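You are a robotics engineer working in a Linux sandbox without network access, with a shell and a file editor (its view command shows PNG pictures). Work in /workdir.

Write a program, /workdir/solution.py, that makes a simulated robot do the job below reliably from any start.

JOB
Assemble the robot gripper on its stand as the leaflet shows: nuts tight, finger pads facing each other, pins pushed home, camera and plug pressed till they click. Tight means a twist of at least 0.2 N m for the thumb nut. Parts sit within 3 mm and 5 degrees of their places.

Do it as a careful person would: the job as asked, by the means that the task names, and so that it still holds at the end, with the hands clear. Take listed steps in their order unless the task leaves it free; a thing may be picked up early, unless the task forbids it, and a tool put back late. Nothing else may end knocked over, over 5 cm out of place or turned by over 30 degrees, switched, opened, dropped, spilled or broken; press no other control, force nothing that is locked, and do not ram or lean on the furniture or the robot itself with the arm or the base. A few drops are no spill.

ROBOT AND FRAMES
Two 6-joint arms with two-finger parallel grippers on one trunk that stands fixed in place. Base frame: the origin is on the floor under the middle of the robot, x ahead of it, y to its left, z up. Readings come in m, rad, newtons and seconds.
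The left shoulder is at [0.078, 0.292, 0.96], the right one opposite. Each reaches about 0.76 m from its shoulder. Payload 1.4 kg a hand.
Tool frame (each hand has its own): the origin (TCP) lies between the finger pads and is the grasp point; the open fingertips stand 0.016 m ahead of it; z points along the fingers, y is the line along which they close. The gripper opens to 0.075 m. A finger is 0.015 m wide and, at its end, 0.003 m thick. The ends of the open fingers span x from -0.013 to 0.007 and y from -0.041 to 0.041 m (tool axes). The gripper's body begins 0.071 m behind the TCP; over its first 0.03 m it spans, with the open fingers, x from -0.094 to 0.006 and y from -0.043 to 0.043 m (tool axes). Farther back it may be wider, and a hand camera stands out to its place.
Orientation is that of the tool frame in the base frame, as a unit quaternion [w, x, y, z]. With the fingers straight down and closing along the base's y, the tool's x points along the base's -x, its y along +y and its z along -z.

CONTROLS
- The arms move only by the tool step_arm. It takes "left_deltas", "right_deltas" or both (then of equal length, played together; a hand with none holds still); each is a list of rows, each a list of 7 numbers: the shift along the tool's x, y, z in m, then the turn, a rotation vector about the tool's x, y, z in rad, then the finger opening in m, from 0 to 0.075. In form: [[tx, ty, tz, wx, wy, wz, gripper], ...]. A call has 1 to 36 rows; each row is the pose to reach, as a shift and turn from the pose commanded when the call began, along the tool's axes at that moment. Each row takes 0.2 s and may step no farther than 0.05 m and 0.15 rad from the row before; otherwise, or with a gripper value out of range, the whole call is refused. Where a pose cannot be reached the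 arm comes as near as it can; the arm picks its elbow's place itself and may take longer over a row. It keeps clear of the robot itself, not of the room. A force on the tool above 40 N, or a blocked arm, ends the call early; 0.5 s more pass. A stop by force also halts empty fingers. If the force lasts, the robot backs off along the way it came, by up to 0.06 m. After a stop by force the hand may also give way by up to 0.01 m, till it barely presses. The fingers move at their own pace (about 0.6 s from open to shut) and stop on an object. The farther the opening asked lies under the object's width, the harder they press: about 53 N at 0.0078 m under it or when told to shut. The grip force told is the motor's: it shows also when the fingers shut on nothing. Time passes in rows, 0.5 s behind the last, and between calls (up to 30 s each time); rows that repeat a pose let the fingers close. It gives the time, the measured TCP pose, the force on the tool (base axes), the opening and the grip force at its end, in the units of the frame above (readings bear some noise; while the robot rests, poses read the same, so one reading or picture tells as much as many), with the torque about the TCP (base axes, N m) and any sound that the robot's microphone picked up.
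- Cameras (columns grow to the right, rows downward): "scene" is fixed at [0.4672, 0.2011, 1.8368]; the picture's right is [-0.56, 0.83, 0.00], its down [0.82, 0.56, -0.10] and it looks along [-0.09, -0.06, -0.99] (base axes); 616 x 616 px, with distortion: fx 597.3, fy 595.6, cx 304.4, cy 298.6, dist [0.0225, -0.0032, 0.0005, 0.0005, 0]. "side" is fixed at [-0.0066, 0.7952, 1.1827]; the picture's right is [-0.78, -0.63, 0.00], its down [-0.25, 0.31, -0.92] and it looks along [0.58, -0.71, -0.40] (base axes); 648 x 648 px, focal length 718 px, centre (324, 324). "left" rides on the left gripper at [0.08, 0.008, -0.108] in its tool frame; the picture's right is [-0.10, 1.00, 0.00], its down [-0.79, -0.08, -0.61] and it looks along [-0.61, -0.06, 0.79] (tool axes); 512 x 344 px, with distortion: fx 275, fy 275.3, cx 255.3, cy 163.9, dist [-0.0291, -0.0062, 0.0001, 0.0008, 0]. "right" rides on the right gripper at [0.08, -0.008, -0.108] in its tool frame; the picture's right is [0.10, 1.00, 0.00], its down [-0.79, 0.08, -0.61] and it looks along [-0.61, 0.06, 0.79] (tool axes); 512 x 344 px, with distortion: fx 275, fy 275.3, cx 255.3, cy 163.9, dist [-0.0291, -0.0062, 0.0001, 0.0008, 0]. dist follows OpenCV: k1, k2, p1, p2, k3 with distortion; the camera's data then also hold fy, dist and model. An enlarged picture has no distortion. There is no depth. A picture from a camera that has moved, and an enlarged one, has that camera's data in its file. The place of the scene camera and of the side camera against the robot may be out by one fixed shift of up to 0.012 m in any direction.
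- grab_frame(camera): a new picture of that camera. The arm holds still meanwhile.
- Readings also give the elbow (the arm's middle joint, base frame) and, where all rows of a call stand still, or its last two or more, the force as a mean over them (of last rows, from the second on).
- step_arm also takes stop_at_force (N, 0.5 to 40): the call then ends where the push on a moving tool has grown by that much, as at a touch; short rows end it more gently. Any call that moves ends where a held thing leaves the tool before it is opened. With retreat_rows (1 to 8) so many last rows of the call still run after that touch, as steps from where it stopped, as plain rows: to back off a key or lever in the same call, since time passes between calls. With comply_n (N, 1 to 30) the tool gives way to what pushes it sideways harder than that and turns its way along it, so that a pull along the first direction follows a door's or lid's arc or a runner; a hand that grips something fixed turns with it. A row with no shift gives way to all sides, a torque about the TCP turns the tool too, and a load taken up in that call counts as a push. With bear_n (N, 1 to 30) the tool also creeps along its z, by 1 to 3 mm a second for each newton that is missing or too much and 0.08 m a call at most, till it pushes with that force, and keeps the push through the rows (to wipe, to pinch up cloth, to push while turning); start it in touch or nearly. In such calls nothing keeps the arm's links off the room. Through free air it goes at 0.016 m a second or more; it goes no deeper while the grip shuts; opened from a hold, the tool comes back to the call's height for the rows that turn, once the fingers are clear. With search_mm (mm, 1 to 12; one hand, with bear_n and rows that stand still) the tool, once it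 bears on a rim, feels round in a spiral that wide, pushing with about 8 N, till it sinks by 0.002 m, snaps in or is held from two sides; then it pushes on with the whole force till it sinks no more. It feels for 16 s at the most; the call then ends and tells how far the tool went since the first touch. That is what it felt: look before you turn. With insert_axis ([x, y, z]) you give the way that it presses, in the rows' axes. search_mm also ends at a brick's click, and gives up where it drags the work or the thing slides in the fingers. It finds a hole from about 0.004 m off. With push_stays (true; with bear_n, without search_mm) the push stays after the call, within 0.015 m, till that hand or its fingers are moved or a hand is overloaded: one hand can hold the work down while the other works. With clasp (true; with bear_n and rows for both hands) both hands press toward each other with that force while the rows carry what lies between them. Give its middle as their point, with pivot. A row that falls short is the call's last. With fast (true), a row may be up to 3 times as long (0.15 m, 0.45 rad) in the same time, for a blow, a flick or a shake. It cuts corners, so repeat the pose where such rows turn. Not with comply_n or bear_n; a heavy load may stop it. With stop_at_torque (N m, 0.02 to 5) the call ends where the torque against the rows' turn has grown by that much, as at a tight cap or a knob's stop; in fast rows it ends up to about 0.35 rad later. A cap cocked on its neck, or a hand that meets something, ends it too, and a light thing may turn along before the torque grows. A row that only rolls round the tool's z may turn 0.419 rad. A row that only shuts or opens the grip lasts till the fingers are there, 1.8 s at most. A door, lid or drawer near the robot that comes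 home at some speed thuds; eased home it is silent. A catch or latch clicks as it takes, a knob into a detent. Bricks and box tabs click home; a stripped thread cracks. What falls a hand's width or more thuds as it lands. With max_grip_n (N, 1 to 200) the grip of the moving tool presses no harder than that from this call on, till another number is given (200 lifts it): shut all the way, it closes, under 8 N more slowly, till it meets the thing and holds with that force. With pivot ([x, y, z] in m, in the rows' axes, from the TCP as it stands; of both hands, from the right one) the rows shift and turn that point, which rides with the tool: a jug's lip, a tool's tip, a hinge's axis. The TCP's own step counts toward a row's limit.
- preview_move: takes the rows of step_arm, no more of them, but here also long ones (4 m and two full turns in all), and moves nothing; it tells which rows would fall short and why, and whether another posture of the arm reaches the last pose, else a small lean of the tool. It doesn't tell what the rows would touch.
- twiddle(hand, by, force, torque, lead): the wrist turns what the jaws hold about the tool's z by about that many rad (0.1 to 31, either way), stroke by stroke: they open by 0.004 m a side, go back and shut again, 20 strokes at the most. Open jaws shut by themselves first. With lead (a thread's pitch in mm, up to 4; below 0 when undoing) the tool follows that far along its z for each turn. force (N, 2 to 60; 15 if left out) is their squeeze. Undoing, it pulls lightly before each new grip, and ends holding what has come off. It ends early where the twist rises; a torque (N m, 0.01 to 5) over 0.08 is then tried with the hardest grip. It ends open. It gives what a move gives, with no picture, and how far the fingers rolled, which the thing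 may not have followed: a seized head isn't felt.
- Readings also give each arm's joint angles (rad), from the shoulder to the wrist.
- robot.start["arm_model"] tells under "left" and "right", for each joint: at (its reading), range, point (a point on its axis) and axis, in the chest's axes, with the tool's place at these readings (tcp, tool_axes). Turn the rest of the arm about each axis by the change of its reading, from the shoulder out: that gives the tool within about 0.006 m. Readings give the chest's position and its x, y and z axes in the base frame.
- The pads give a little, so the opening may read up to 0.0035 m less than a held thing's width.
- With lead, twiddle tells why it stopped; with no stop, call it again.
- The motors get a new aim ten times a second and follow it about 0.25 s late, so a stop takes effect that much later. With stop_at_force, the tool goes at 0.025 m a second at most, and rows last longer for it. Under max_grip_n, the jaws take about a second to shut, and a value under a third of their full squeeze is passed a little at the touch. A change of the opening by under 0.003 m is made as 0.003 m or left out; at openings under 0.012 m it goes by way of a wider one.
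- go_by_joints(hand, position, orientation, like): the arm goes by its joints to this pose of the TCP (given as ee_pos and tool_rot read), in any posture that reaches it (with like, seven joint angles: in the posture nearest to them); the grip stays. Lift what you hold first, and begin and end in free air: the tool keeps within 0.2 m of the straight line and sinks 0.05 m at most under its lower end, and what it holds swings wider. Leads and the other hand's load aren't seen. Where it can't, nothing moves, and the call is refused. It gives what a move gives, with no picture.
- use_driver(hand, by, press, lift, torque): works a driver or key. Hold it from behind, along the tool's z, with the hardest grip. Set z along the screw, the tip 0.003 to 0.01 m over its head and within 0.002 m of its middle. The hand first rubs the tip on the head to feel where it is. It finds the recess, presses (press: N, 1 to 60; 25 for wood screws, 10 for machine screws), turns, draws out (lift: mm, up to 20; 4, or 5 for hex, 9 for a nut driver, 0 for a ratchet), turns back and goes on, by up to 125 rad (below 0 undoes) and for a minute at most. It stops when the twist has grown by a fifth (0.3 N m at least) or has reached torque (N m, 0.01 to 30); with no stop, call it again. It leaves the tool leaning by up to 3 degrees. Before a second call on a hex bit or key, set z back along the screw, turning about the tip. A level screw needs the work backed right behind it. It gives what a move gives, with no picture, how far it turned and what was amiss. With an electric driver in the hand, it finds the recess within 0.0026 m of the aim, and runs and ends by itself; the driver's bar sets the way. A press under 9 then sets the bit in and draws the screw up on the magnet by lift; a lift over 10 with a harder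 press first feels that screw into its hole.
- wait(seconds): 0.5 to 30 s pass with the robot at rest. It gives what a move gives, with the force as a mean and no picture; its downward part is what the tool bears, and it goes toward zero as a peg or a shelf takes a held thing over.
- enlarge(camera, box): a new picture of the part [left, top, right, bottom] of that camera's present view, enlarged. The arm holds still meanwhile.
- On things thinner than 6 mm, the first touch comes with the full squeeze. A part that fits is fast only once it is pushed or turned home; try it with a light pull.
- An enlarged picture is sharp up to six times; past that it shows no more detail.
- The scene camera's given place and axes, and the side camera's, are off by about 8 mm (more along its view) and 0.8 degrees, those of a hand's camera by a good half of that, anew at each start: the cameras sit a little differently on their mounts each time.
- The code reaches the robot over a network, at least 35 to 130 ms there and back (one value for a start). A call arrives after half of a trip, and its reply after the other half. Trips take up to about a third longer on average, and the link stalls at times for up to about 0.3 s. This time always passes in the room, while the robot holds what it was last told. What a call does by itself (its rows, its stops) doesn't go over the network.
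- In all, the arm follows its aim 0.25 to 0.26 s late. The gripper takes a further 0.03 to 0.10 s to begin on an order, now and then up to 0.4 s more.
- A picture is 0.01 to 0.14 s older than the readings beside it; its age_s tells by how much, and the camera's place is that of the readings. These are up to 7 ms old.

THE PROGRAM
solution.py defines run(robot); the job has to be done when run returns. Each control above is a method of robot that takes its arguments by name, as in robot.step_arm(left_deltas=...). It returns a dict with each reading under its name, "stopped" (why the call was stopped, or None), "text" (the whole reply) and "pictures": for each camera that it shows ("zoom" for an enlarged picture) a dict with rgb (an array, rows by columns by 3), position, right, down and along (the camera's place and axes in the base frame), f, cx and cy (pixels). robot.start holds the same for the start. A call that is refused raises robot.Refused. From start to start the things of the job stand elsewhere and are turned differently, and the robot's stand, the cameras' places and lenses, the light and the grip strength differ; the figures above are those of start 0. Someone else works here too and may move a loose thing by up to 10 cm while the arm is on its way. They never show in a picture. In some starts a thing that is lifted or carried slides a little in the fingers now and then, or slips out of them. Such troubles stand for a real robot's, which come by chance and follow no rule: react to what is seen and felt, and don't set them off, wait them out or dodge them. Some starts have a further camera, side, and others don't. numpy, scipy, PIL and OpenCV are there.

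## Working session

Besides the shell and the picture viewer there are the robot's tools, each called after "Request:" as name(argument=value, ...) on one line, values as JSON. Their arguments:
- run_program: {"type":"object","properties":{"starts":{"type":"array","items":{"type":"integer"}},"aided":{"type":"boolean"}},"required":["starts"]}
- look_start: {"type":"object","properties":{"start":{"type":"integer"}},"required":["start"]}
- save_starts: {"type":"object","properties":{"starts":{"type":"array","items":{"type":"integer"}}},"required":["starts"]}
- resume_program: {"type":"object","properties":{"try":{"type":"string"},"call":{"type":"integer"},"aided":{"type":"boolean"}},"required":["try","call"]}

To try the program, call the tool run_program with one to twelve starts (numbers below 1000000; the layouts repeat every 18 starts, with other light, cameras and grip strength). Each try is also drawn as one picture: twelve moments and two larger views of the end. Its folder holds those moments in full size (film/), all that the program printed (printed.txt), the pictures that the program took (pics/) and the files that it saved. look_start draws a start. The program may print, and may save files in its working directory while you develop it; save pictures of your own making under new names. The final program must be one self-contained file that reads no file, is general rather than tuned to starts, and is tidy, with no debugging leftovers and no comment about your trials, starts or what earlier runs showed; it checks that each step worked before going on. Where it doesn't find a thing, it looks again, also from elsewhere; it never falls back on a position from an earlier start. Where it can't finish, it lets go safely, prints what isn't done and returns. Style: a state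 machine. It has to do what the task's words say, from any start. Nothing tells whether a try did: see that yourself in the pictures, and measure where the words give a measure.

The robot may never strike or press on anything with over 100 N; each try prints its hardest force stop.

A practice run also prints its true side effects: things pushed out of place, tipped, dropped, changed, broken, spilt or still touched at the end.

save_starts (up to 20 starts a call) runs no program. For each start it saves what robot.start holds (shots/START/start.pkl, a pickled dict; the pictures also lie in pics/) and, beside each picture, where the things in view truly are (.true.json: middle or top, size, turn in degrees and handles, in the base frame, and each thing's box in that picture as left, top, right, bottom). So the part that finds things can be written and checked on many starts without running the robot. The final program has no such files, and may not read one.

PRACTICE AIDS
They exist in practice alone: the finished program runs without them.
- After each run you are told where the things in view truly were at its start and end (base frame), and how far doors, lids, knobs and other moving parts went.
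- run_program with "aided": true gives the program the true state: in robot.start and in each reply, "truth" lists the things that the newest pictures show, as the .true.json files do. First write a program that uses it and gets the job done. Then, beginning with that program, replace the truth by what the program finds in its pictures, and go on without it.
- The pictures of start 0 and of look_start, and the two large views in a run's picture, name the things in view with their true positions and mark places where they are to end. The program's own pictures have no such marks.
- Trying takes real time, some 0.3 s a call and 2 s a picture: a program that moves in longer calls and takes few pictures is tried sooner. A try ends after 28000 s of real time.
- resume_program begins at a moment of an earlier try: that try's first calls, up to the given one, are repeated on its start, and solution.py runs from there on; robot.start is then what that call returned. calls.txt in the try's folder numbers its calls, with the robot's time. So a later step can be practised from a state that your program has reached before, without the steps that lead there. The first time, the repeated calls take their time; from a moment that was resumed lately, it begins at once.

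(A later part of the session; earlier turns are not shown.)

```bash
cd /workdir && cat src/j_world.py; cat src/e_parts.py
```

```text
# ---------------------------------------------------------------- seeing and keeping clear

class Thing(Frame):
    """A part or a fixture. `trust` adds up how well the pictures bore it out."""

    def __init__(self, belief, kind, T):
        super().__init__(belief, None, T, spread(0.05, 0.05))
        self.kind, self.shape = kind, kind.shape
        self.fitted, self.trust, self.label = False, 0.0, 0.0
        self.settled = self.explained = np.zeros(3)

    def lay(self, T):
        """Believe no more than that it rests about at T: flat on the bench, if that is nearly so."""
        flat = laid_flat(self.kind, T)
        if apart(flat, T) < 3.5 * MM:
            self.reset(None, flat, at_rest(self.kind, flat, 15, 5, 0.4, 0.5))
        else:
            self.reset(None, T, at_rest(self.kind, T, 15, 5, 5, 5))
        self.label = 0.0

    @property
    def middle(self):
        return apply(self.T, self.kind.middle)


def in_jaws(local, size):
    """The covariance of a held thing's pose, which the jaws fix only along the line in which they close."""
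    A = adjoint(inv(local))
    return A @ spread([size, 0.25, size], [0.3, 1.2 * size, 0.3]) @ A.T


class Ghost:
    """The room that a part is going to take."""

    def __init__(self, kind, T):
        self.kind, self.shape, self.T, self.middle = kind, kind.shape, T, apply(T, kind.middle)


class Eye:
    """A camera. It keeps its pictures until an arm moves."""

    def __init__(self, robot, name, frame, hand=None):
        self.robot, self.name, self.frame, self.hand = robot, name, frame, hand
        self.lens = Picture(robot.start["pictures"][name])
        self.table = self.lens.table
        self.kept, self.kept_at = [], None

    def box_round(self, uv):
        """The part of the view to enlarge so as to show some pixels; None if that is about the whole."""
        size = self.lens.size
        low, high = uv.min(0).clip(0, size), uv.max(0).clip(0, size)
        share = max(((high - low + 12) / size).max(), 1 / 6)
        if share > 0.8:
            return None
        low = ((low + high - share * size) / 2).clip(0, size * (1 - share))
        return [int(v) for v in (*low, *np.minimum(low + share * size + 1, size))]

    def shoot(self, box):
        reply = self.robot.enlarge(camera=self.name, box=box) if box else self.robot.grab_frame(camera=self.name)
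        picture = Picture(reply["pictures"]["zoom" if box else self.name])
        if self.hand:
            self.hand.read(picture.told @ inv(self.hand.mount))
        self.kept.append(picture)
        return picture


class World:
    """What the robot knows, and its ways to learn more."""

    def __init__(self, robot):
        self.belief = Belief()
        self.hands = [Hand(robot, name, self.belief) for name in ("left", "right")]
        self.eyes = {hand: Eye(robot, hand.name, hand.camera, hand) for hand in self.hands}
        told = Picture(robot.start["pictures"]["scene"]).told
        self.scene = Eye(robot, "scene", Frame(self.belief, None, told, spread([9, 9, 15], 0.8)))
        self.things, self.stand, self.room = [], None, None

    def blockers(self, eye, but=None):
        """The solids that may hide something from an eye, in its frame."""
        into = inv(eye.frame.T)
        solids = [solid for thing in self.things if thing is not but for solid in moved(thing.shape.solids, into @ thing.T)]
        if eye.hand:
            return solids + moved(GRIPPER.solids(eye.hand.opening)[3:], into @ eye.hand.tool.T)
        return solids + [solid for hand in self.hands for solid in moved(hand.solids(), into)]

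    def picture(self, eye, X=None, margin=0.0):
        """A picture of the whole view, or one enlarged round the points X with a margin (m)."""
        moves = sum(hand.moves for hand in self.hands)
        if eye.kept_at != moves:
            eye.kept, eye.kept_at = [], moves
        box, C = None, eye.lens.ray(np.array([(0, 0), eye.lens.size - 1]))
        if X is not None:
            C = apply(inv(eye.frame.T), X)
            C = np.vstack([C + margin * np.array([1, 1, 0]), C - margin * np.array([1, 1, 0])])
            C = C[C[:, 2] > 0.02]
            uv = eye.lens.pixels(C)
            if not eye.lens.inside(uv).any():
                return None
            box, C = eye.box_round(uv), C[eye.lens.inside(uv)]
        wanted = eye.lens.f * (eye.lens.size[0] / (box[2] - box[0]) if box else 1)
        for picture in eye.kept:
            if picture.f > 0.7 * wanted and picture.inside(picture.pixels(C), -1).all():
                return picture
        picture = eye.shoot(box)
        self._tint(eye, picture)
        return picture

    def _tint(self, eye, picture):
        """Read the bench top's tints where it should show."""
        camera = eye.frame.T
        uv = np.stack(np.meshgrid(*[np.linspace(5, n - 6, 26) for n in picture.size]), -1).reshape(-1, 2)
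        spots = on_plane(picture, camera, uv, BENCH)
        X = apply(inv(camera), spots)
        bare = self.room.seen_bare(spots) if self.room else np.linalg.norm(spots[:, :2] - [0.45, 0], axis=1) < 0.35
        picture.table = eye.table
        picture.read_table(uv[bare][~hidden(X[bare], np.zeros(3), self.blockers(eye), None, 3 * MM)])
        eye.table = picture.table

    def fit(self, eye, frame, shape, blockers):
        """Fit a shape where it is believed to be, in a picture enlarged to suit."""
        margin = 3 * math.sqrt(np.linalg.eigvalsh(frame.doubt(eye.frame)[:3, :3])[-1]) + 3 * MM
        picture = self.picture(eye, apply(frame.T, shape.rows[::5, :3]), margin)
        if picture is None:
            return None
        return Fit(picture, shape, frame.seen_from(eye.frame)[0], frame.doubt(eye.frame), blockers)

    def _hiding(self, eye, thing):
        """The solids in front of a thing, or None if too little of it can show."""
        M = thing.seen_from(eye.frame)[0]
        blockers = in_the_way(self.blockers(eye, thing), apply(M, thing.kind.middle), thing.kind.radius + 0.02)
        sight = Sight(eye.lens, thing.shape, M, blockers, 0.5)
        return blockers if len(sight.X) * sight.length > 0.8 * thing.kind.radius else None

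    def take_bearings(self, eye):
        """Place a hand's camera roughly by where the things show in its whole view."""
        picture = self.picture(eye)
        for thing in sorted(self.things, key=lambda t: -t.kind.radius * (1 + (t.kind is BRACKET))):
            blockers = self._hiding(eye, thing)
            if blockers is not None:
                fit = Fit(picture, thing.shape, thing.seen_from(eye.frame)[0], thing.doubt(eye.frame), blockers)
                if fit.merit > 0.3 and fit.sight.framed > 0.6:
                    self.belief.learn(thing, eye.frame, fit.M, *fit.place_only())

    def watch(self, eye, thing):
        """Look at a thing and learn from it. Returns how well it showed (0 to 1), or None if it can't show there."""
        blockers = self._hiding(eye, thing)
        fit = None if blockers is None else self.fit(eye, thing, thing.shape, blockers)
        if fit is None or not fit.shown:
            return None
        if fit.surprise > 25 and fit.merit > 0.35 and not thing.fitted and not thing.parent:
            thing.loosen(at_rest(thing.kind, thing.T, 4, 4, 1, 1))
            fit = self.fit(eye, thing, thing.shape, blockers)
        merit = fit.merit if fit.surprise < 30 else 0.0
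        if merit > 0.35:
            self.belief.learn(thing, eye.frame, fit.M, fit.H, fit.g)
            if thing.kind is BODY and not thing.fitted:
                self._read_label(thing, fit)
        thing.trust += (merit - 0.42) * min(fit.shown / (3 * thing.kind.radius), 1) * (1 if eye.hand else 0.3)
        return merit

    def examine(self, eye, thing):
        """Watch a loose thing, after trying whether it lies, or sits in the jaws, otherwise than believed."""
        kind, blockers = thing.kind, self._hiding(eye, thing)
        picture = None if blockers is None else self.picture(eye, apply(thing.T, thing.shape.cloud), 0.012)
        if picture is None:
            return None
        if thing is eye.hand.held:
            thing.loosen(in_jaws(thing.local, 0.3))
        fit = Fit(picture, thing.shape, thing.seen_from(eye.frame)[0], thing.doubt(eye.frame), blockers)
        merit = fit.merit * (fit.surprise < 30)
        rival = None
        if thing is not eye.hand.held:
            rival = hunt(picture, eye.frame.T, kind, thing.middle, 15, self.blockers(eye, thing), True)
            if rival and rival.merit > max(merit + 0.07, 0.35):
                thing.lay(eye.frame.T @ rival.M)
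        elif merit < 0.42:
            starts = [turned(EY * turn * DEG, EZ * 0.008) @ thing.local for turn in range(-20, 21, 4)]
            rival = max((Fit(picture, thing.shape, inv(eye.frame.local) @ local, in_jaws(local, 3), blockers)
                         for local in starts), key=lambda entry: entry.merit * entry.shown * (1 - 10 * apart(entry.M, fit.M)))
            if rival.merit > 0.35 and rival.merit * rival.shown > 1.35 * merit * fit.shown:
                thing.loosen(in_jaws(thing.local, 5))
                self.belief.learn(thing, eye.frame, rival.M, rival.H, rival.g)
        log('examine', kind.name, f'{fit.merit:.2f} sur {fit.surprise:.0f}', rival and f'{rival.merit:.2f} {off(fit.M, rival.M)}')
        return self.watch(eye, thing)

    def _read_label(self, body, fit):
        """Only its label tells the body's front from its back."""
        spots = np.stack(np.meshgrid(np.linspace(-20, 20, 9), [-22.3], np.linspace(18, 35, 5)), -1).reshape(-1, 3)
        frame = np.array([(x, -22.3, z) for x in np.linspace(-22, 22, 9) for z in (12, 40)])
        for side in (1, -1):
            inner, outer = spots * [1, side, 1] * MM, frame * [1, side, 1] * MM
            facing = -side * unit(fit.sight.eye - inner.mean(0))[1]
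            X = np.vstack([inner, outer])
            uv = fit.picture.pixels(apply(fit.M, X))
            shows = fit.picture.inside(uv) & ~hidden(X, fit.sight.eye, fit.sight.blockers, None, 0.0)
            if facing > 0.15 and shows[:len(inner)].mean() > 0.4 and shows[len(inner):].mean() > 0.3:
                light = np.where(shows, fit.picture.sample(uv[:, None]).mean((1, 2)), np.nan) + 5
                contrast = np.nanpercentile(light[:len(inner)], 70) / np.nanmedian(light[len(inner):])
                body.label += side * facing * float(np.clip(math.log(contrast / 1.4) / 0.3, -1, 1))
        if body.label < 0:
            body.label = -body.label
            body.shift_by(turned(EZ * math.pi))

    def watch_jaws(self, hand):
        """The jaws' outline tells how the camera sits on the hand."""
        fit = self.fit(self.eyes[hand], hand.tool, GRIPPER.outline(hand.opening), [])
        if fit.support > 0.4 and fit.surprise < 30:
            self.belief.learn(hand.tool, hand.camera, fit.M, fit.H, fit.g)
        return fit.support

    def candidates(self, eye, kinds, count, near=None, thorough=False, rise=0.0, but=None):
        """Resting things of some kinds that an eye sees and that are not known yet: (merit, kind, pose), best first."""
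        whole, camera, found = self.picture(eye), eye.frame.T, []
        blockers = self.blockers(eye, but)

        def region(X):
            reach = np.min([np.linalg.norm((X - hand.kinematics.foot)[..., :2], axis=-1) for hand in self.hands], 0)
            return ((reach < 0.78) & (self.room.on_bench(X, 0.002) if self.room else X[..., 0] > 0.25)
                    & (near is None or np.linalg.norm((X - near)[..., :2], axis=-1) < 0.16))

        for kind in kinds:
            reach = max(0.6 * kind.radius, 0.015)
            spots = likely_spots(whole, camera, kind, region, rise)
            spots = spots[~hidden(apply(inv(camera), spots), np.zeros(3), blockers, None, 0.0)]
            if self.room and len(spots):
                spots = spots[self.room.distances(spots)[0] > -0.025]
            for spot in spots[:count]:
                picture = self.picture(eye, spot[None], 1.2 * kind.radius + reach)
                fit = picture and hunt(picture, camera, kind, spot, reach / MM, blockers, thorough, rise)
                if fit and fit.merit > 0.33 and fit.shown > 1.2 * kind.radius:
                    found.append((fit.merit * math.sqrt(fit.sight.framed), kind, camera @ fit.M))
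        found.sort(key=lambda entry: -entry[0])
        best, known = [], [(0, thing.kind, thing.T) for thing in self.things if thing is not but]
        for merit, kind, T in found:
            if not any(overlap(kind, T, other, U) for _, other, U in best + known):
                best.append((merit, kind, T))
        return best

    def add(self, eye, kind, T):
        thing = Thing(self.belief, kind, T)
        thing.lay(T)
        self.things.append(thing)
        self.watch(eye, thing)
        thing.trust = min(thing.trust, 0.1)
        return thing

    def clearance(self, X, radii, but=None, within=0.03, ghosts=()):
        """For rows of balls: each row's least distance to hard things, to piles and to the bench top."""
        flat = X.reshape(-1, 3)
        hard, piles = self.room.distances(flat)
        hard = np.minimum(hard, to_trunk(flat))
        low, high = flat.min(0) - 0.09, flat.max(0) + 0.09
        reach = np.broadcast_to(radii, X.shape[:-1]).ravel() + within
        for thing in (*self.things, *ghosts):
            middle, radius = thing.middle, thing.kind.radius
            if thing is not but and (middle + radius > low).all() and (middle - radius < high).all():
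                near = np.flatnonzero(((flat - middle) ** 2).sum(1) < (radius + reach) ** 2)
                hard[near] = np.minimum(hard[near], thing.shape.distance(apply(inv(thing.T), flat[near])))
        return [(d.reshape(X.shape[:-1]) - radii).min(-1) for d in (hard, piles, flat[:, 2] - BENCH)]


def to_trunk(X):
    """How far points are from the slab that carries the arms and from the arms' feet."""
    x, y, z = X[:, 0], np.abs(X[:, 1]), X[:, 2]
    slab = np.maximum(np.maximum(x - 0.16, y - 0.45), z - 0.89)
    return np.minimum(slab, np.maximum(np.hypot(x - 0.06, y - 0.3) - 0.06, z - 0.99))


def overlap(kind, T, other, U):
    """Whether two things would take up the same room."""
    if kind.radius > other.radius:
        kind, T, other, U = other, U, kind, T
    X = apply(inv(U) @ T, kind.middle + 0.7 * (kind.shape.cloud - kind.middle))
    return (other.shape.distance(X) < 0).mean() > 0.1


# ---------------------------------------------------------------- the parts

BENCH = 0.72
FRONT = rot(EX * math.pi / 2)


class Kind:
    """One kind of part: its shape, the axes that can point up at rest, and where it can be gripped.

    `spin` tells how many turns about its z leave it looking the same (0: it is round). A grip is the closing
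    axis, the width there (mm), the middle of the grip (mm) and how much less it is liked.
    """

    def __init__(self, name, shape, colour, count, spin, rests, rare_rests=(), grips=(), set_downs=()):
        self.name, self.shape, self.colour, self.count, self.spin = name, shape, colour, count, spin
        self.rests, self.rare_rests, self.grips = list(rests), list(rare_rests), list(grips)
        self.set_downs = list(set_downs or rests)
        low, high = shape.cloud.min(0), shape.cloud.max(0)
        self.middle, self.size = (low + high) / 2, high - low
        self.radius = np.linalg.norm(self.size) / 2

    def resting(self, up, yaw, spot):
        """The pose on the bench with the axis `up` upward and the middle over `spot`."""
        tip = np.cross(up, EZ)
        R = rot(EZ * yaw) @ rot(unit(tip) * math.acos(up[2]) if tip.any() else EX * math.acos(up[2]))
        middle = R @ self.middle
        return pose([spot[0] - middle[0], spot[1] - middle[1], BENCH - (self.shape.cloud @ R[2]).min()], R)

    def twins(self):
        """The turns about its z that change nothing."""
        count = self.spin or 24
        return [turned(EZ * 2 * math.pi * k / count) for k in range(count)]


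PLATE = dict(ends=(0.3, 1), creases=(0, 1, 0))


def stand_shape():
    shape = Shape(1.5).box((110, 80, 6), (0, 0, 3), BLACK, fillet=0.8, ends=(0.5, 1))
    for x, y in ((1, 1), (1, -1), (-1, 1), (-1, -1)):
        shape.hole(7.5, (46.2 * x, 31 * y, 6.2), METAL, dark_inside=False)
    shape.rod(57.5, 6, 25, BLACK, ends=(0, 0.5))
    shape.box((140, 43.8, 9.8), (0, 0, 36.9), METAL, fillet=0.6, ends=(0.6, 1), creases=(0, 0.6, 0))
    for x in (-57, 57):
        shape.rod(5.8, 41.8, 83.7, METAL, at=(x, 0), fillet=1.2, ends=(0, 1))
    return shape


def spacer_shape():
    shape = Shape(1.5).box((140, 44, 12), (0, 0, 6), WHITE, 6.4, 0.4, **PLATE)
    return shape.hole(6, (-57, 0, 11.2), WHITE).hole(6, (57, 0, 11.2), WHITE)


def bracket_shape():
    shape = Shape(1.5).box((140, 44, 10), (0, 0, 5), BLUE, 6.4, 0.6, ends=(0.6, 1), creases=(0, 0.4, 0))
    shape.hole(7.6, (-57, 0, 10), BLUE).hole(7.6, (57, 0, 10), BLUE)
    shape.box((51.4, 54.7, 10), (0, -48.35, 5), BLUE, ends=(0.6, 1), creases=(0, 0.4, 0))
    return shape.mark((26, 16), (0, -56, 10), BLUE)


def body_shape():
    shape = Shape(1.5).box((140, 44, 7.7), (0, 0, 3.85), BLACK, 6.2, 0.6)
    shape.hole(7.4, (-57, 0, 7.7), BLACK).hole(7.4, (57, 0, 7.7), BLACK)
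    shape.box((57.6, 44, 42), (0, 0, 25), BLACK, fillet=3.8, ends=(0, 1))
    shape.patch((44.6, 20.7), (0, -22.1, 26.6), WHITE, FRONT)
    for x in (-17, 17):
        shape.box((20.1, 29.9, 20), (x, 0, 56), METAL, fillet=0.3, creases=(0, 0.4, 0.3))
        shape.mark((10.4, 14.6), (x, 0, 66), METAL).hole(4.8, (x, -15, 57.1), METAL, R=FRONT)
    return shape


def nut_shape():
    shape = Shape().rod(20, 0, 5, BRASS, ends=(0.5, 0))
    return shape.rod(25.8, 5, 26, BRASS, ends=(0.5, 1), creases=(0, 0.6, 0)).hole(6.6, (0, 0, 26), BRASS)


def finger_shape():
    shape = Shape().box((9.8, 14, 20), (0, 0, 10), METAL, fillet=0.6, ends=(1, 0), creases=(0.2, 0, 0.2))
    shape.hole(5.8, (0, -7, 10), METAL, R=FRONT).hole(5.8, (0, 7, 10), METAL, R=FRONT.T)
    shape.box((13.8, 18.1, 48.4), (0, 0, 44.2), METAL, fillet=1.2, creases=(0.1, 0.5, 0.2))
    return shape.box((4, 16.3, 27), (7.9, 0, 53.5), BLUE, fillet=0.8)


def pin_shape():
    return Shape().box((15, 15, 22), (0, 0, 41), RED, fillet=2.5).rod(5, 0, 30, METAL, fillet=0.8, ends=(1, 0))


def camera_shape():
    shape = Shape().box((24.2, 14.2, 9), (0, 0, -4.5), BLACK, fillet=1.0, ends=(1, 0))
    shape.box((52.1, 32.1, 26), (0, 0, 13), YELLOW, 4, 1.2).hole(12.2, (15, 0, 26), YELLOW)
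    return shape.rod(20, 26, 30.8, BLACK, at=(-11, 0), fillet=0.6)


def plug_shape():
    shape = Shape().rod(9.9, 0, 8.5, METAL, fillet=0.8, ends=(1, 0)).rod(14.8, 8.5, 19.4, METAL, fillet=0.3)
    return shape.rod(14.2, 19.4, 32.9, ORANGE, fillet=3.2, ends=(0, 1))


def tray_shape():
    shape = Shape(1.5).box((170, 44, 12), (0, 0, 6), WHITE, 4, 0.6, **PLATE).mark((26, 16), (36, 0, 12), WHITE)
    return shape.mark((11.5, 15.5), (-66, 0, 12), WHITE).mark((11.5, 15.5), (-22, 0, 12), WHITE)


def holder_shape():
    return Shape().box((28, 28, 10), (0, 0, 5), WHITE, 4, **PLATE).hole(10.7, (0, 0, 10), WHITE)


STAND = Kind("stand", stand_shape(), METAL, 1, 2, [EZ])
TRAY = Kind("tray", tray_shape(), WHITE, 1, 1, [EZ])
HOLDER = Kind("holder", holder_shape(), WHITE, 1, 4, [EZ])
SPACER = Kind("spacer plate", spacer_shape(), WHITE, 1, 2, [EZ], [EY], [(EY, 44, (0, 0, 6), 0), (EY, 44, (25, 0, 6), 0.5)])
BRACKET = Kind("camera bracket", bracket_shape(), BLUE, 1, 1, [EZ], [],
               [(EY, 44, (40, 0, 5), 0), (EY, 44, (-40, 0, 5), 0), (EX, 52, (0, -38, 5), 0.5)])
BODY = Kind("gripper body", body_shape(), BLACK, 1, 1, [EZ], [EY, -EY],
            [(EY, 44, (0, 0, 34), 0), (EX, 58, (0, 0, 34), 0.2)])
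NUT = Kind("thumb nut", nut_shape(), BRASS, 2, 0, [EZ], [-EZ, EY], [(EX, 26, (0, 0, 16), 0)])
FINGER = Kind("padded finger", finger_shape(), BLUE, 2, 1, [EZ, EY, -EY, EX], [-EZ, -EX],
              [(EY, 18, (0, 0, 56), 0), (EX, 17, (1.5, 0, 57), 0.2)], [EZ, EY, -EY])
PIN = Kind("lock pin", pin_shape(), RED, 2, 4, [EY], [-EZ], [(EX, 15, (0, 0, 43), 0)])
CAMERA = Kind("wrist camera", camera_shape(), YELLOW, 1, 1, [EY, -EY], [EZ, EX, -EX],
              [(EX, 52, (0, 0, 13), 0), (EY, 32, (0, 0, 14), 0)], [EY, -EY, EZ])
PLUG = Kind("link plug", plug_shape(), ORANGE, 1, 0, [EY], [EZ, -EZ], [(EX, 14.5, (0, 0, 22), 0)], [EY, EZ])
LOOKALIKES = [[BRACKET], [BODY], [TRAY, SPACER], [CAMERA], [PIN], [HOLDER, NUT], [PLUG], [FINGER]]
```

```bash
cd /workdir && cat src/h_hand.py; cat src/z_dev.py; cat src/i_room.py
```

```text
# ---------------------------------------------------------------- the hands

OPEN = 0.075
TIP = 14.4
JAW_LEVELS = np.array([(TIP, -4.0, 2.8), (-0.8, -16.6, 5.3), (-13.9, -25, 7.5), (-30.6, -35.6, 14.5),
                       (-45, -90, 20.5), (-70, -94, 25)])
PLAY = spread(0.45, 0.09)
FRICTION = np.array([2.2, 7, 3, 3, 3.5, 2.8]) * 1e-3
STIFFNESS = np.array([80, 80, 80, 10, 10, 10.0])
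WRIST = 2.4


def jaw_corners(z):
    """The corners (mm) of a shut jaw's section at the tool's z."""
    far, thick = (np.interp(-z, -JAW_LEVELS[:, 0], JAW_LEVELS[:, k]) for k in (1, 2))
    return np.array([(far, 0, z), (6.6, 0, z), (6.6, thick, z), (far, thick, z)])


def round_about(corners, step):
    """Points every `step` or so along a closed outline."""
    return np.vstack([np.linspace(a, b, int(np.linalg.norm(b - a) / step) + 1, endpoint=False)
                      for a, b in zip(corners, np.roll(corners, -1, 0))])


def block(x, y, z):
    return np.array([(a, b, c) for a in x for b in y for c in z], float)


class Gripper:
    """The gripper in its tool frame: as balls to keep clear with, as solids that hide things, and as an outline."""

    def __init__(self):
        levels = [(TIP, 3.5), (10, 4), (6, 4), (1, 5), (-4, 5), (-9, 5), (-14, 5), (-20, 6), (-26, 6), (-32, 7),
                  (-38, 8), (-45, 9), (-54, 11), (-63, 11)]
        self.jaw = np.vstack([round_about(jaw_corners(z), step) for z, step in levels]) * MM
        plate = np.vstack([round_about(block((-90, 3), (-44, 44), [z])[[0, 1, 3, 2]], 13) for z in (-74, -94)])
        floor = block(np.linspace(-77, -10, 6), np.linspace(-31, 31, 6), [-74])
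        more = [(-44, 0, z, 32) for z in (-115, -140, -166)] + [(x, 0, -116, 12) for x in (5, 25, 45, 65)]
        more += [(90, 0, -120, 24), (-1, 56, -80, 12), (-1, -56, -80, 12)]
        self.body = np.vstack([np.c_[plate, np.full(len(plate), 5)], np.c_[floor, np.full(len(floor), 5)], more]) * MM

    def balls(self, opening):
        jaw = np.c_[self.jaw + EY * opening / 2, np.zeros(len(self.jaw))]
        return np.vstack([jaw, jaw * [1, -1, 1, 1], self.body])

    @staticmethod
    @functools.lru_cache(64)
    def solids(opening):
        pieces = [block((-94, 8), (-65, 65), (-64, -100)), block((-76, -12), (-32, 32), (-100, -200)),
                  block((0, 105), (-20, 20), (-125, -140))]
        for levels in ((TIP, -0.8, -13.9), (-13.9, -30.6), (-30.6, -45, -70)):
            corners = np.vstack([jaw_corners(z) for z in levels]) + EY * opening / 2 / MM
            pieces += [corners, corners * [1, -1, 1]]
        return [(N, far + MM, middle, radius + 2 * MM) for N, far, middle, radius in (hull(p * MM) for p in pieces)]

    @staticmethod
    @functools.lru_cache(8)
    def outline(opening):
        shape = Shape()
        for side in (np.array([1, 1, 1]), np.array([1, -1, 1])):
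            inner = (np.array([(-35.6, 0, -30.6), (-16.6, 0, -0.8), (-4.2, 0, 13.2), (6.2, 0, 13.2)])
                     + EY * opening / 2 / MM) * side
            outer = (np.array([(6.5, 2.8, 13.6), (6.8, 7.5, -13.9), (7.1, 22.4, -50)]) + EY * opening / 2 / MM) * side
            for a, b in zip(inner, inner[1:]):
                shape.line(a, b, EX - EZ, -EY * side + EZ - EX)
            for a, b in zip(outer, outer[1:]):
                shape.line(a, b, EX - EZ, EY * side)
        return shape


GRIPPER = Gripper()


class Mishap(Exception):
    """A move did not go as it should."""


class Hand:
    """One arm. It is told where its tool should truly be, and makes up for the errors that the belief knows of."""

    def __init__(self, robot, name, belief):
        model = robot.start["arm_model"][name]
        self.robot, self.name = robot, name
        self.side = 1 if name == "left" else -1
        self.kinematics = Kinematics(model, np.array(robot.start["chest position"]))
        A = adjoint(pose(self.kinematics.foot))
        self.base = Frame(belief, None, pose(), A @ spread([15, 15, 10], 1.2) @ A.T)
        self.joints = Joints(belief, self.base, self.kinematics)
        self.play = Frame(belief, self.joints, pose(), PLAY)
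        self.tool = Frame(belief, self.play, pose(), spread([0.7, 0.7, 2], 0.2))
        self.told = pose(robot.start[name + "_ee_pos"], np.array(model["tool_axes"]).T)
        self.mount = inv(self.told) @ Picture(robot.start["pictures"][name]).told
        self.camera = Frame(belief, self.tool, self.mount, spread([2.6, 2.8, 5.4], 0.35))
        self.joints.read(self.kinematics.solve(self.told)[0])
        self.reply, self.asked, self.held, self.moves, self.clicks = robot.start, OPEN, None, 0, 0
        self.aim, self.sag, self.lag = self.q, np.zeros(6), np.zeros(6)

    @property
    def q(self):
        return self.joints.q

    @property
    def opening(self):
        return self.reply[self.name + "_opening"]

    @property
    def force(self):
        return np.array(self.reply.get(self.name + "_mean force", self.reply[self.name + "_wrist_force"]))

    def read(self, told):
        """Take a new reading of the tool's pose."""
        way = np.linalg.norm(difference(self.told, told) * [1, 1, 1, 0.2, 0.2, 0.2])
        self.play.fade(math.exp(-way / 0.08), PLAY)
        self.told = told
        self.joints.read(self.kinematics.solve(told)[0])

    def take(self, reply):
        w, *xyz = reply[self.name + "_tool_rot"]
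        self.reply = reply
        self.moves += 1
        heard = " ".join(line for line in reply["text"].splitlines() if line.startswith("heard"))
        self.clicks += heard.count("snap") + heard.count("click") - heard.count("pop")
        self.read(pose(reply[self.name + "_ee_pos"], Rotation.from_quat([*xyz, w]).as_matrix()))
        return reply

    def reach(self, T):
        """For many tool poses: roughly the joint readings there, and the room left within the arm's limits."""
        return self.kinematics.solve(inv(self.base.T) @ T, self.joints.errors[:6])

    def readings_for(self, T):
        """The joint readings at which the tool truly is at T."""
        true = q = self.kinematics.solve(inv(self.base.T) @ T @ inv(self.play.local @ self.tool.local))[0]
        for _ in range(3):
            q = true - self.joints.terms(q, self.joints.lag_at(q)) @ self.joints.errors
        return q

    def balls(self, q, opening, load=None, at=None):
        """For many joint readings: the middles and the radii of balls that cover the forearm, the hand and a load."""
        _, elbow, pitch, wrist, T = self.kinematics.frames(q + self.joints.errors[:6])
        T = T if at is None else inv(self.base.T) @ at
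        local = GRIPPER.balls(opening)
        if load is not None:
            local = np.vstack([local, np.c_[load, np.zeros(len(load))]])
        motor = np.cross(wrist - pitch, np.cross(EZ, (pitch - self.kinematics.foot) * [1, 1, 0]))
        motor /= np.linalg.norm(motor, axis=-1, keepdims=True)
        arm = [elbow + (pitch - elbow) * s for s in np.linspace(0, 1, 6)] + [wrist + motor * s for s in (-0.065, 0.04)]
        middles = np.concatenate([local[:, :3] @ T[:, :3, :3].transpose(0, 2, 1) + T[:, None, :3, 3], np.stack(arm, 1)], 1)
        return apply(self.base.T, middles), np.concatenate([local[:, 3], [0.05] * 6, [0.038] * 2])

    def solids(self):
        """What the arm hides, in the room's frame."""
        middles, radii = self.balls(self.q[None], self.opening)
        cube = block(*[(-1, 1)] * 3)
        pieces = [np.vstack([middles[0, k] + 0.85 * radii[k] * cube for k in ends]) for ends in ((-8, -3), (-3, -2, -1))]
        return [hull(piece) for piece in pieces] + moved(GRIPPER.solids(self.opening), self.tool.T)

    def send(self, aims, openings, **options):
        """Give the motors a row of aims (joint angles), with more between them where a step is too long."""
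        rows, last = [], self.aim
        for aim, opening in zip(aims, np.broadcast_to(openings, len(aims))):
            d = difference(*self.kinematics.frames(np.array([last, aim]))[-1])
            count = int(max(np.linalg.norm(d[:3]) / 0.046, np.linalg.norm(d[3:]) / 0.14)) + 1
            rows += [(q, float(np.clip(opening, 0, OPEN))) for q in np.linspace(last, aim, count + 1)[1:]]
            last = aim
        for k in range(0, len(rows), 36):
            part, openings = zip(*rows[k:k + 36])
            deltas = inv(self.kinematics.frames(self.aim)[-1]) @ self.kinematics.frames(np.array(part))[-1]
            deltas = [[*map(float, D[:3, 3]), *map(float, rotvec(D)), o] for D, o in zip(deltas, openings)]
            reply = self.robot.step_arm(**{self.name + "_deltas": deltas}, **options)
            short = "out of reach" in reply["text"]
            for aim in [] if reply["stopped"] or short else part[:-1]:
                self.joints.pass_by(aim - self.sag - self.lag)
            self.aim, self.asked = part[-1], openings[-1]
            if self.take(reply)["stopped"]:
                self.aim = self.q
                break
            if short:
                self.aim = self.q + self.sag
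                raise Mishap("the arm could not follow")
        if self.held and self.asked == 0 and self.opening < 3 * MM:
            raise Mishap(f"the {self.held.kind.name} has left the hand")
        return self.reply

    def pushing(self, force, point):
        """The wrench in the tool's frame for a force at a point of the room."""
        force, point = force @ self.tool.T[:3, :3], apply(inv(self.tool.T), point)
        return np.concatenate([force, np.cross(point, force)])

    def lever(self, q, T):
        """The lever that a push along the z of a pose has on the wrist, which bears no more than WRIST (N m)."""
        pitch = apply(inv(T) @ self.base.T, self.kinematics.frames(q + self.joints.errors[:6])[2])
        return np.linalg.norm(pitch[..., :2], axis=-1)

    def give(self, wrench):
        """How far the aim must lie beyond the joints for the tool to exert a force and torque (tool frame)."""
        return self.kinematics.jacobian(self.q).T @ wrench / STIFFNESS

    def follow(self, postures, openings=None, push=None, **options):
        """Go through joint readings that lie a row apart, aiming off by the sag and the friction.

        In touch with something, `push` is the wrench to exert, or one for each row. Else the sag is learnt anew.
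        """
        aims, begin, last = [], self.q, self.q
        self.lag = (self.aim - self.q - self.sag).clip(-FRICTION, FRICTION)
        for q, wrench in zip(postures, np.broadcast_to(0 if push is None else push, (len(postures), 6))):
            self.lag, last = (self.lag + 4 * (q - last)).clip(-FRICTION, FRICTION), q
            aims.append(q + self.sag + self.lag + (self.give(wrench) if wrench.any() else 0))
        reply = self.send(aims, self.asked if openings is None else openings, **options)
        if reply["stopped"] and not options and not np.any(push):
            raise Mishap(reply["stopped"])
        if push is None and not reply["stopped"]:
            share = 0.4 + 0.6 * ramp(np.abs(postures[-1] - begin).max(), 0.03, 0.2)
            self.sag = (self.sag + share * (postures[-1] - self.q)).clip(-0.06, 0.06)
        return reply

    def spaced(self, corners, step=0.04):
        """Postures a row apart along straight lines in the joints' space."""
        out = []
        for a, b in zip(corners, corners[1:]):
            T = self.kinematics.frames(np.linspace(a, b, 9))[-1]
            size = np.array([difference(A, B) for A, B in zip(T, T[1:])]).reshape(8, 2, 3)
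            count = int(8 * (np.linalg.norm(size, axis=2) / [step, 3.3 * step]).max()) + 1
            out.append(np.linspace(a, b, count + 1)[1:])
        return np.vstack(out)

    def line(self, *goals, step=0.02):
        """Postures that take the tool along straight lines through some poses."""
        poses = []
        for A, B in zip((self.tool.T,) + goals, goals):
            d = difference(A, B)
            count = int(max(np.linalg.norm(d[:3]) / step, np.linalg.norm(d[3:]) / 0.12)) + 1
            poses += [between(A, B, (k + 1) / count) for k in range(count)]
        return np.array([self.readings_for(T) for T in poses])

    def go(self, *goals, step=0.02, opening=None, **options):
        return self.follow(self.line(*goals, step=step), opening, **options)

    def grip(self, opening, **options):
        return self.follow(np.array([self.q] * 3), opening, **options)


def folded(swing):
    """Joint angles with the hand drawn in, high over the bench; the swing counts toward the other arm."""
    return np.array([swing, -0.48, 2.0, 1.46, math.pi / 2, 0.7])


# ================================================================ DEV
import os, pickle, time, sys, traceback, glob
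np.set_printoptions(precision=3, suppress=True, linewidth=200)
LOG = open("log.txt", "w", buffering=1)
def log(*a): print(f"[{DEV['calls']}|{time.time()-DEV['t0']:.0f}]", *a, file=LOG)
DEV = {'calls': 0, 't0': time.time(), 'n': 0}
class Counting:
    def __init__(s, robot): s._r = robot
    def __getattr__(s, k):
        v = getattr(s._r, k)
        if k in ('start', 'Refused'): return v
        def call(**kw):
            r = v(**kw); DEV['calls'] += 1
            if k not in ('enlarge', 'grab_frame'):
                h = 'left' if 'left_deltas' in kw or kw.get('hand') == 'left' else 'right'
                rows = kw.get(h + '_deltas')
                o = {a: b for a, b in kw.items() if not a.endswith('_deltas')}
                extra = [l for l in r['text'].split('\n') if not l.startswith(('left_', 'right_', 'time', 'chest'))]
                log('  ', k.replace('step_arm', 'mv'), h[0], len(rows or ()), (np.array(rows[-1]) * [1e3, 1e3, 1e3, 57.3, 57.3, 57.3, 1e3]).round(1) if rows else '', o or '', 'F', r.get(h + '_mean force', r[h + '_wrist_force']), 'M', r[h + '_wrist_torque'], 'o', round(r[h + '_opening'] * 1e3, 1), r[h + '_grasp_force'], 'STOP ' + str(r['stopped']) if r['stopped'] else '', ' '.join(l for l in extra if 'allow a turn' not in l and l != r['stopped'])[:300])
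            return r
        return call
def _shared():
    d = {}
    for k, v in globals().items():
        if isinstance(v, Kind): d[k] = v; d[k + '.shape'] = v.shape
        elif isinstance(v, type) and v.__module__ == Kind.__module__: d[k] = v
    return d
def save_state(job, name):
    ids = {id(v): k for k, v in _shared().items()}; ids[id(job.world.scene.robot)] = 'robot'
    class P(pickle.Pickler):
        def persistent_id(s, o): return ids.get(id(o))
    w = job.world; room = w.room
    for e in [w.scene, *w.eyes.values()]: e.kept = []
    keep = room and (room.cells, room.voxels, room.maps)
    if room: room.cells = room.voxels = room.maps = None
    with open(f"ck_{DEV['calls']}_{name}.pkl", 'wb') as f: P(f).dump((DEV['calls'], job))
    if room: room.cells, room.voxels, room.maps = keep
def load_state(path, robot):
    d = _shared(); d['robot'] = robot
    class U(pickle.Unpickler):
        def persistent_load(s, k): return d[k]
    DEV['calls'], job = U(open(path, 'rb')).load()
    room = job.world.room
    if room: room.cells = room._grid(room.CELL, [1, 1, 0])[:, :, 0]; room.voxels = room._grid(room.VOXEL, [1, 1, 1])
    return job
def overlay(fit, name):
    pic, s = fit.picture, fit.sight
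    im = (255 * (pic.raw / 255.) ** 0.8).astype(np.uint8)
    if len(s.X) and s.found is not None:
        for p, w, k in zip(s.project(fit.M)[0], s.misses(fit.M, 1.5)[1], s.kind):
            x, y = np.round(p).astype(int)
            if 0 <= x < im.shape[1] and 0 <= y < im.shape[0]: im[y:y + 2, x:x + 2] = ((0, 255, 0) if k != CREASE else (0, 255, 255)) if w > 0.3 else (255, 0, 255)
    os.makedirs('ov', exist_ok=True); DEV['n'] += 1
    cv2.imwrite(f"ov/{DEV['n']:04d}_{DEV['calls']}_{name}.jpg", im[..., ::-1], [cv2.IMWRITE_JPEG_QUALITY, 92])
_fit = World.fit
def fit_logged(s, eye, frame, shape, blockers):
    M0 = frame.seen_from(eye.frame)[0]; sd = np.sqrt(np.diag(frame.doubt(eye.frame)))
    f = _fit(s, eye, frame, shape, blockers)
    name = frame.kind.name.split()[-1] + str(s.things.index(frame) if frame in s.things else '') if hasattr(frame, 'kind') else 'jaws'
    if f is not None:
        if DEV.get('rec') and name != 'jaws' and f.support > 0.25: pickle.dump((frame.kind.name, f.picture.raw, f.picture.f, f.picture.centre, f.picture.table, f.M, frame.doubt(eye.frame), blockers, eye.name, frame.parent is not None), open('fits.pkl', 'ab'))
        overlay(f, eye.name + '_' + name); d = difference(M0, f.M)
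        log(f"  fit#{DEV['n']} {eye.name} {name} sup {f.support:.2f} like {f.likeness:.2f} shown {f.shown*1e3:.0f} sur {f.surprise:.0f} z{f.picture.f/eye.lens.f:.1f} d", (d * [1e3, 1e3, 1e3, 57.3, 57.3, 57.3]).round(1), f"sd {np.linalg.norm(sd[:3])*1e3:.1f} {np.linalg.norm(sd[3:])*57.3:.1f}")
    return f
World.fit = fit_logged
_cand = World.candidates
def cand_logged(s, eye, kinds, *a, **k):
    out = _cand(s, eye, kinds, *a, **k)
    log('cand', eye.name, ' | '.join(f"{kd.name.split()[-1]} {m:.2f} {apply(T, kd.middle)[:2]}" for m, kd, T in out[:6]))
    return out
World.candidates = cand_logged
_send = Hand.send
def send_logged(s, aims, *a, **k):
    before = s.aim, s.q
    r = _send(s, aims, *a, **k)
    pickle.dump(dict(hand=s.name, before=before, aims=np.array(aims), q=s.q, sag=s.sag, W=np.r_[s.force @ s.told[:3, :3], 0, 0, 0], J=s.kinematics.jacobian(s.q), stop=r['stopped'], call=DEV['calls'], o=s.opening), open('moves.pkl', 'ab'))
    return r
Hand.send = send_logged
def off(A, B): return (difference(A, B) * [1e3, 1e3, 1e3, 57.3, 57.3, 57.3]).round(1)
def report(job):
    for t in job.world.things: log(t.kind.name, t.middle, f"yaw {heading(t.T[:3,0])/DEG:.1f} up", t.T[2, :3].round(2), f"trust {t.trust:.2f} label {t.label:.2f}")
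    for h in job.world.hands: log(h.name, 'off', h.joints.errors[:6] / DEG, 'tool', difference(pose(), h.tool.local)[:3] / MM, 'cam', difference(h.mount, h.camera.local)[:3] / MM)
def STATE(job, state):
    if state.__name__ in ('choose',): save_state(job, state.__name__)
    log('STATE', state.__name__)
    return None if DEV.get('until', lambda j, s: False)(job, state) else state()
def drive(job, state, until=lambda job, state: False):
    while state and not until(job, state):
        if state.__name__ in ('choose', 'bring'): save_state(job, state.__name__)
        log('STATE', state.__name__); state = state()
    save_state(job, 'end')
def resume(run, calls, robot):
    return upgrade(load_state(glob.glob(f'/workdir/runs/{run:03d}_*/ck_{calls}_*')[0], robot), robot)
def upgrade(job, robot):
    job.robot = robot
    for s, n in zip(job.steps, leaflet()):
        s.seat, s.depth, s.push, s.turns, s.lead, s.clicks = n.seat, n.depth, n.push, n.turns, n.lead, n.clicks
        for k, v in vars(n).items(): vars(s).setdefault(k, v)
    for h in job.world.hands: vars(h).setdefault('clicks', 0); h.kinematics.range[0, 1] = 1.25
    for t in job.world.things: vars(t).setdefault('explained', np.zeros(3))
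    for k, v in dict(banned=[], sought=set(), lost_at=None, taken_from=None, engaged=False, mishaps=0).items(): vars(job).setdefault(k, v)
    return job
def run(robot):
    robot = Counting(robot)
    try:
        exec(open('/workdir/exp.py').read(), {**globals(), 'robot': robot})
    except Exception:
        traceback.print_exc(file=LOG); print(traceback.format_exc()[-600:])


# ---------------------------------------------------------------- the room

class Room:
    """The bench and whatever stands on or round it that is not a known thing.

    Its frame lies on the bench top under the stand, with y toward the back. Wide patches at the back that no camera
    has seen as bare bench are leaflets, which lean back. Whatever else hides the bench from the scene camera is a
    pile of voxels, from which each later view carves those that it looks through. Only dark piles count as tall.
    """

    CELL, VOXEL, LEAN = 2 * MM, 8 * MM, 14 * DEG
    LOW, SIZE = np.array([-0.72, -0.32, 0]), np.array([1.44, 0.68, 0.208])

    def __init__(self, stand, picture, camera):
        self.cells = self._grid(self.CELL, [1, 1, 0])[:, :, 0]
        self.voxels = self._grid(self.VOXEL, [1, 1, 1])
        self.T = stand
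        self.T = stand @ turned(EZ * self._skew(picture, camera))
        self.eye = apply(inv(self.T), camera[:3, 3])
        self.floor = np.zeros(self.cells.shape[:2], bool)
        self.air = np.zeros(self.voxels.shape[:3], bool)
        self.see(picture, camera)
        self.top = self.floor.copy()
        self.in_view = picture.inside(picture.pixels(apply(inv(camera) @ self.T, self.cells)), 2)
        bench = self._big(ndimage.binary_opening(self.floor, iterations=3), 2000)
        ranges = [self.cells[:, 0, 0][bench.sum(1) > 20], self.cells[0, :, 1][bench.sum(0) > 20]]
        self.low, self.high = np.array([(ticks.min(), ticks.max()) for ticks in ranges]).T
        self.maps = None

    def _grid(self, step, axes):
        ticks = [low + (np.arange(round(size / step)) + 0.5) * step if used else [0]
                 for low, size, used in zip(self.LOW, self.SIZE, axes)]
        return np.stack(np.meshgrid(*ticks, indexing="ij"), -1).astype(np.float32)

    @staticmethod
    def _light(picture, share):
        return picture.rgb.max(2) > share * picture.table[2]

    def _width(self, X, picture, camera, mask=None):
        """For points in the room's frame: how wide (m) the bare bench, or a mask, shows round each."""
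        if mask is None:
            mask = cv2.medianBlur(picture.maps(1)[TABLE, BORDER:-BORDER, BORDER:-BORDER], 3) > 0.5
        width = cv2.distanceTransform(mask.astype(np.uint8), cv2.DIST_L2, 3).clip(0, 99)
        C = apply(inv(camera) @ self.T, X)
        uv = picture.pixels(C)
        at = np.round(uv).clip(0, picture.size - 1).astype(int)
        return width[at[..., 1], at[..., 0]] * C[..., 2].clip(0) / picture.f * picture.inside(uv)

    @staticmethod
    def _big(mask, area):
        labels = ndimage.label(mask)[0]
        return (np.bincount(labels.ravel()) > area)[labels] & mask

    def _skew(self, picture, camera):
        """The direction of the bench's long edges."""
        bench = self._big(self._width(self.cells, picture, camera) > 0, 2000)
        rim = self.cells[bench & ~ndimage.binary_erosion(bench, iterations=2)]
        rim = rim[picture.inside(picture.pixels(apply(inv(camera) @ self.T, rim)), 8) & (rim[:, 1] < -0.08)]
        turns = np.arange(-12, 12.1, 0.25) * DEG
        counts = [np.histogram(rim @ rot(EZ * turn)[:, 1], np.arange(-0.5, 0, 4 * MM))[0].max() for turn in turns]
        return turns[np.argmax(counts)] if max(counts) > 100 else 0.0

    def see(self, picture, camera):
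        self.floor |= self._width(self.cells, picture, camera) > 0
        self.air[~self.air] = self._width(self.voxels[~self.air], picture, camera) > 0.75 * self.VOXEL
        high = ~self.air & (self.voxels[..., 2] > 0.065)
        self.air[high] = self._width(self.voxels[high], picture, camera, self._light(picture, 0.7)) > 0.75 * self.VOXEL
        self.maps = None

    def explain(self, shape, T):
        """A known thing accounts for the room it takes and for the bench that it hides from the scene camera."""
        T = inv(self.T) @ T
        near = np.linalg.norm(self.cells - T[:3, 3], axis=-1) < 0.2
        behind = hidden(self.cells[near], self.eye, moved(shape.solids, T), None, 7 * MM)
        self.floor[near] |= behind
        self.top[near] |= behind
        near = np.linalg.norm(self.voxels - T[:3, 3], axis=-1) < 0.15
        self.air[near] |= shape.distance(apply(inv(T), self.voxels[near])) < 12 * MM
        X = apply(T, shape.cloud)[:, :2]
        self.low, self.high = np.minimum(self.low, X.min(0) - 0.01), np.maximum(self.high, X.max(0) + 0.01)
        self.maps = None

    def _build(self):
        u, v = self.cells[..., 0], self.cells[..., 1]
        within = ((self.cells[..., :2] > self.low + 6 * MM) & (self.cells[..., :2] < self.high - 6 * MM)).all(-1)
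        taken = (~ndimage.binary_opening(self.floor, iterations=2) | ~within) & (v > 0.05)
        boards = cv2.morphologyEx(taken.astype(np.uint8), cv2.MORPH_OPEN, np.ones((101, 45))) > 0
        to_boards = (ndimage.distance_transform_edt(~boards) - ndimage.distance_transform_edt(boards)) * self.CELL
        front = v[boards & (np.abs(u) < 0.1)].min(initial=1.0)
        piles = ~np.where(self.in_view, self.top, self.floor) & within & (v < front - 8 * MM)
        piles = self._big(ndimage.binary_opening(piles), 20)
        piles = ndimage.binary_dilation(piles, iterations=2)
        X = self.voxels[~self.air]
        shadows = self.eye + (X - self.eye) * self.eye[2] / (self.eye[2] - X[:, 2:])
        solid = ~self.air
        solid[~self.air] = ndimage.map_coordinates(piles, (shadows - self.LOW)[:, :2].T / self.CELL - 0.5, order=0)
        solid = np.pad(self._big(solid, 3), ((0, 0), (0, 0), (0, 6)))
        self.maps = to_boards, ndimage.distance_transform_edt(~solid) * self.VOXEL

    def seen_bare(self, X):
        at = (apply(inv(self.T), X) - self.LOW)[:, :2].T / self.CELL - 0.5
        return ndimage.map_coordinates(self.floor, at, order=0)

    def on_bench(self, X, margin=0.0):
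        X = apply(inv(self.T), X)[..., :2]
        return ((X > self.low + margin) & (X < self.high - margin)).all(-1)

    def distances(self, X):
        """How far points are from the bench's surroundings, and how far from the piles."""
        if self.maps is None:
            self._build()
        low, high, (to_boards, to_piles) = self.low, self.high, self.maps
        u, v, h = (X := apply(inv(self.T), X)).T
        ends = np.maximum(np.minimum(u - low[0], high[0] - u) + 0.018, low[1] - 0.03 - v)
        at = np.stack([u - self.LOW[0], v - h * math.tan(self.LEAN) - self.LOW[1]]) / self.CELL - 0.5
        boards = np.maximum(ndimage.map_coordinates(to_boards, at, order=0, mode="nearest"), h - 0.31)
        piles = ndimage.map_coordinates(to_piles, (X - self.LOW).T / self.VOXEL - 0.5, order=1, cval=0.2)
        return np.minimum(np.minimum(ends, high[1] + 0.01 - v), boards), piles - 2 * MM
```

```bash
cd /workdir && cat tools/ed.py; cat tools/st.py; cat tools/br.sh; python3 tools/st.py 034; ls runs/034_start1 | head -40
```

```text
def sub(f,a,b):
    f='/workdir/src/'+f;s=open(f).read(); assert s.count(a)>=1,(f,a); open(f,'w').write(s.replace(a,b,1))
def between(f,a,b,new):
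    f='/workdir/src/'+f;s=open(f).read(); i=s.index(a); j=s.index(b,i) if b else len(s); open(f,'w').write(s[:i]+new+s[j:])
import sys,re,glob
# st.py RUN[_start] : one compact line per plan
for a in sys.argv[1:]:
  r,_,s=a.partition('_')
  for d in sorted(glob.glob(f'/workdir/runs/{int(r):03d}_start{s or "*"}'),key=lambda d:int(d.split('start')[1])):
    out=[];cnt={}
    def flush():
        for k,v in cnt.items(): out.append(f'{k}{v}')
        cnt.clear()
    for l in open(d+'/log.txt'):
        m=re.match(r'\[(\d+)\|(\d+)\] (.*)',l)
        if not m:
            if 'Error' in l: out.append(l.strip()[:100])
            continue
        t,b=m[2],m[3].split()
        if not b: continue
        if b[0]=='PLAN':
            flush()
            out.append(f'| {t} {b[2][:4]} {b[3][0]}{float(b[4]):.0f}{"" if b[5]=="True" else "~"}' if b[1]!='regrip' else f'REGRIP')
        elif b[0]=='STATE' and b[1] in('find','back_off','put_back','withdraw','recover','finish','survey'): flush();out.append(b[1].upper()+(t if b[1] in('find','finish') else ''))
        elif b[:2]==['at','peck']: cnt['p']=cnt.get('p',0)+1
        elif b[:2]==['at','stroke']: cnt['s']=cnt.get('s',0)+1
        elif b[0]=='seat': flush();z=float(re.findall(r'-?\d+\.\d*',m[3])[2]);out[-1:]=[f'z{z}'] if out[-1][0]=='z' else [out[-1],f'z{z}']
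        elif b[0]=='MISHAP': flush();out.append('!'+' '.join(b[1:])[:60])
        elif 'heard:' in b: flush();out.append('"'+b[b.index('heard:')+1])
    flush();print(d.split('/')[-1],' '.join(out),'\n')
#!/bin/bash
# br.sh RUN[_startN] [from] [to] : brief story
d=$(ls -d /workdir/runs/$(printf %03d ${1%%_*})_start$([[ $1 == *_* ]] && echo ${1##*_} || echo '*') | head -1)
cat $d/log.txt | awk -F'[][|]' -v t=${2:-0} -v e=${3:-99999} '!/^\[/ || ($3>=t && $3<=e)' | grep -E "PLAN|STATE| at |seat|down|STOP|Error|File|heard|MISHAP" | sed -E 's/  */ /g; s/^\[[0-9]*\|([0-9]*)\] STATE (choose|take|enter|check)/\1 \2/; s/^\[[0-9]*\|[0-9]*\] //; s/STATE //; s/\[ /[/g; s/ \]/]/g; s/^at //; s/(\.[0-9][0-9])[0-9]+/\1/g; s/^mv .* (STOP|o [0-9.]* [0-9.]*) /mv /' | cut -c1-150 | awk '/ choose$/ {print ""} {printf "%s; ", $0}'; echo
034_start1 SURVEY | 151 nut l12~ | 209 came l14~ PUT_BACK FIND244 | 288 plat l2 p1 z1.1 | 327 brac r2 p1 z0.2 | 368 body l0 p1 z1.6 REGRIP z1.0 | 442 nut r3 p1 s25 z0.2 | 691 nut l4 p2 s25 z0.9 | 914 fing l0 p1 z0.3 | 954 fing l7 p1 z-0.1 | 1001 pin r3 p1 z1.0 | 1052 pin r3 p1 z1.2 | 1105 came l10~ | 1136 came l6~ | 1166 came r2 BACK_OFF | 1182 came l2 p1 "snap z-0.3 | 1250 plug r6 p3 "snap z-0.9 FINISH1355 

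034_start2 SURVEY | 146 came l27~ | 193 plat r2 p1 z2.0 REGRIP z1.9 REGRIP z2.3 REGRIP z2.2 REGRIP z1.5 | 295 brac r2 p1 z0.5 | 332 body r0 p1 z0.2 | 392 nut r3 p1 s26 z0.7 | 649 nut l3 p1 s19 !something holds the hand back RECOVER FIND868 FINISH968 

034_start3 SURVEY | 130 plat r3 p1 z0.3 | 174 brac r2 p1 z0.3 | 211 body r1 p1 z0.8 | 260 nut r3 p1 s25 z0.1 | 507 nut r9~ BACK_OFF FIND519 | 537 nut r8~ | 572 nut l4 p1 s34 z1.0 | 928 fing r1 p2 z-0.3 | 977 fing l10~ | 1015 fing r1 p2 z-0.1 | 1070 pin r3 p1 z1.2 | 1121 pin r3 p1 z2.8 REGRIP z0.5 | 1214 came l6~ | 1248 came l2 p1 "snap z-0.1 | 1323 plug l4 p1 "snap z-0.2 FINISH1414 

034_start4 SURVEY FIND125 | 268 came l27~ | 316 plug r14~ | 356 plat l2 p1 z1.8 REGRIP z1.5 | 407 brac l2 p1 z0.7 | 438 body l0 p1 z0.4 | 488 nut r3 BACK_OFF FIND507 | 540 nut l3 p1 s8 !something holds the hand back RECOVER FIND658 | 926 nut r3 p1 s21 !something holds the hand back RECOVER z1.5 REGRIP s5 z0.5 FIND1220 FIND1426 FINISH1619 

calls.txt
ck_1036_choose.pkl
ck_1130_choose.pkl
ck_1131_end.pkl
ck_151_choose.pkl
ck_197_choose.pkl
ck_245_choose.pkl
ck_282_choose.pkl
ck_326_choose.pkl
ck_375_choose.pkl
ck_450_choose.pkl
ck_558_choose.pkl
ck_672_choose.pkl
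ck_718_choose.pkl
ck_764_choose.pkl
ck_827_choose.pkl
ck_897_choose.pkl
ck_923_choose.pkl
ck_953_choose.pkl
ck_969_choose.pkl
film
film.png
log.txt
moves.pkl
ov
pics
printed.txt
solution.py
```

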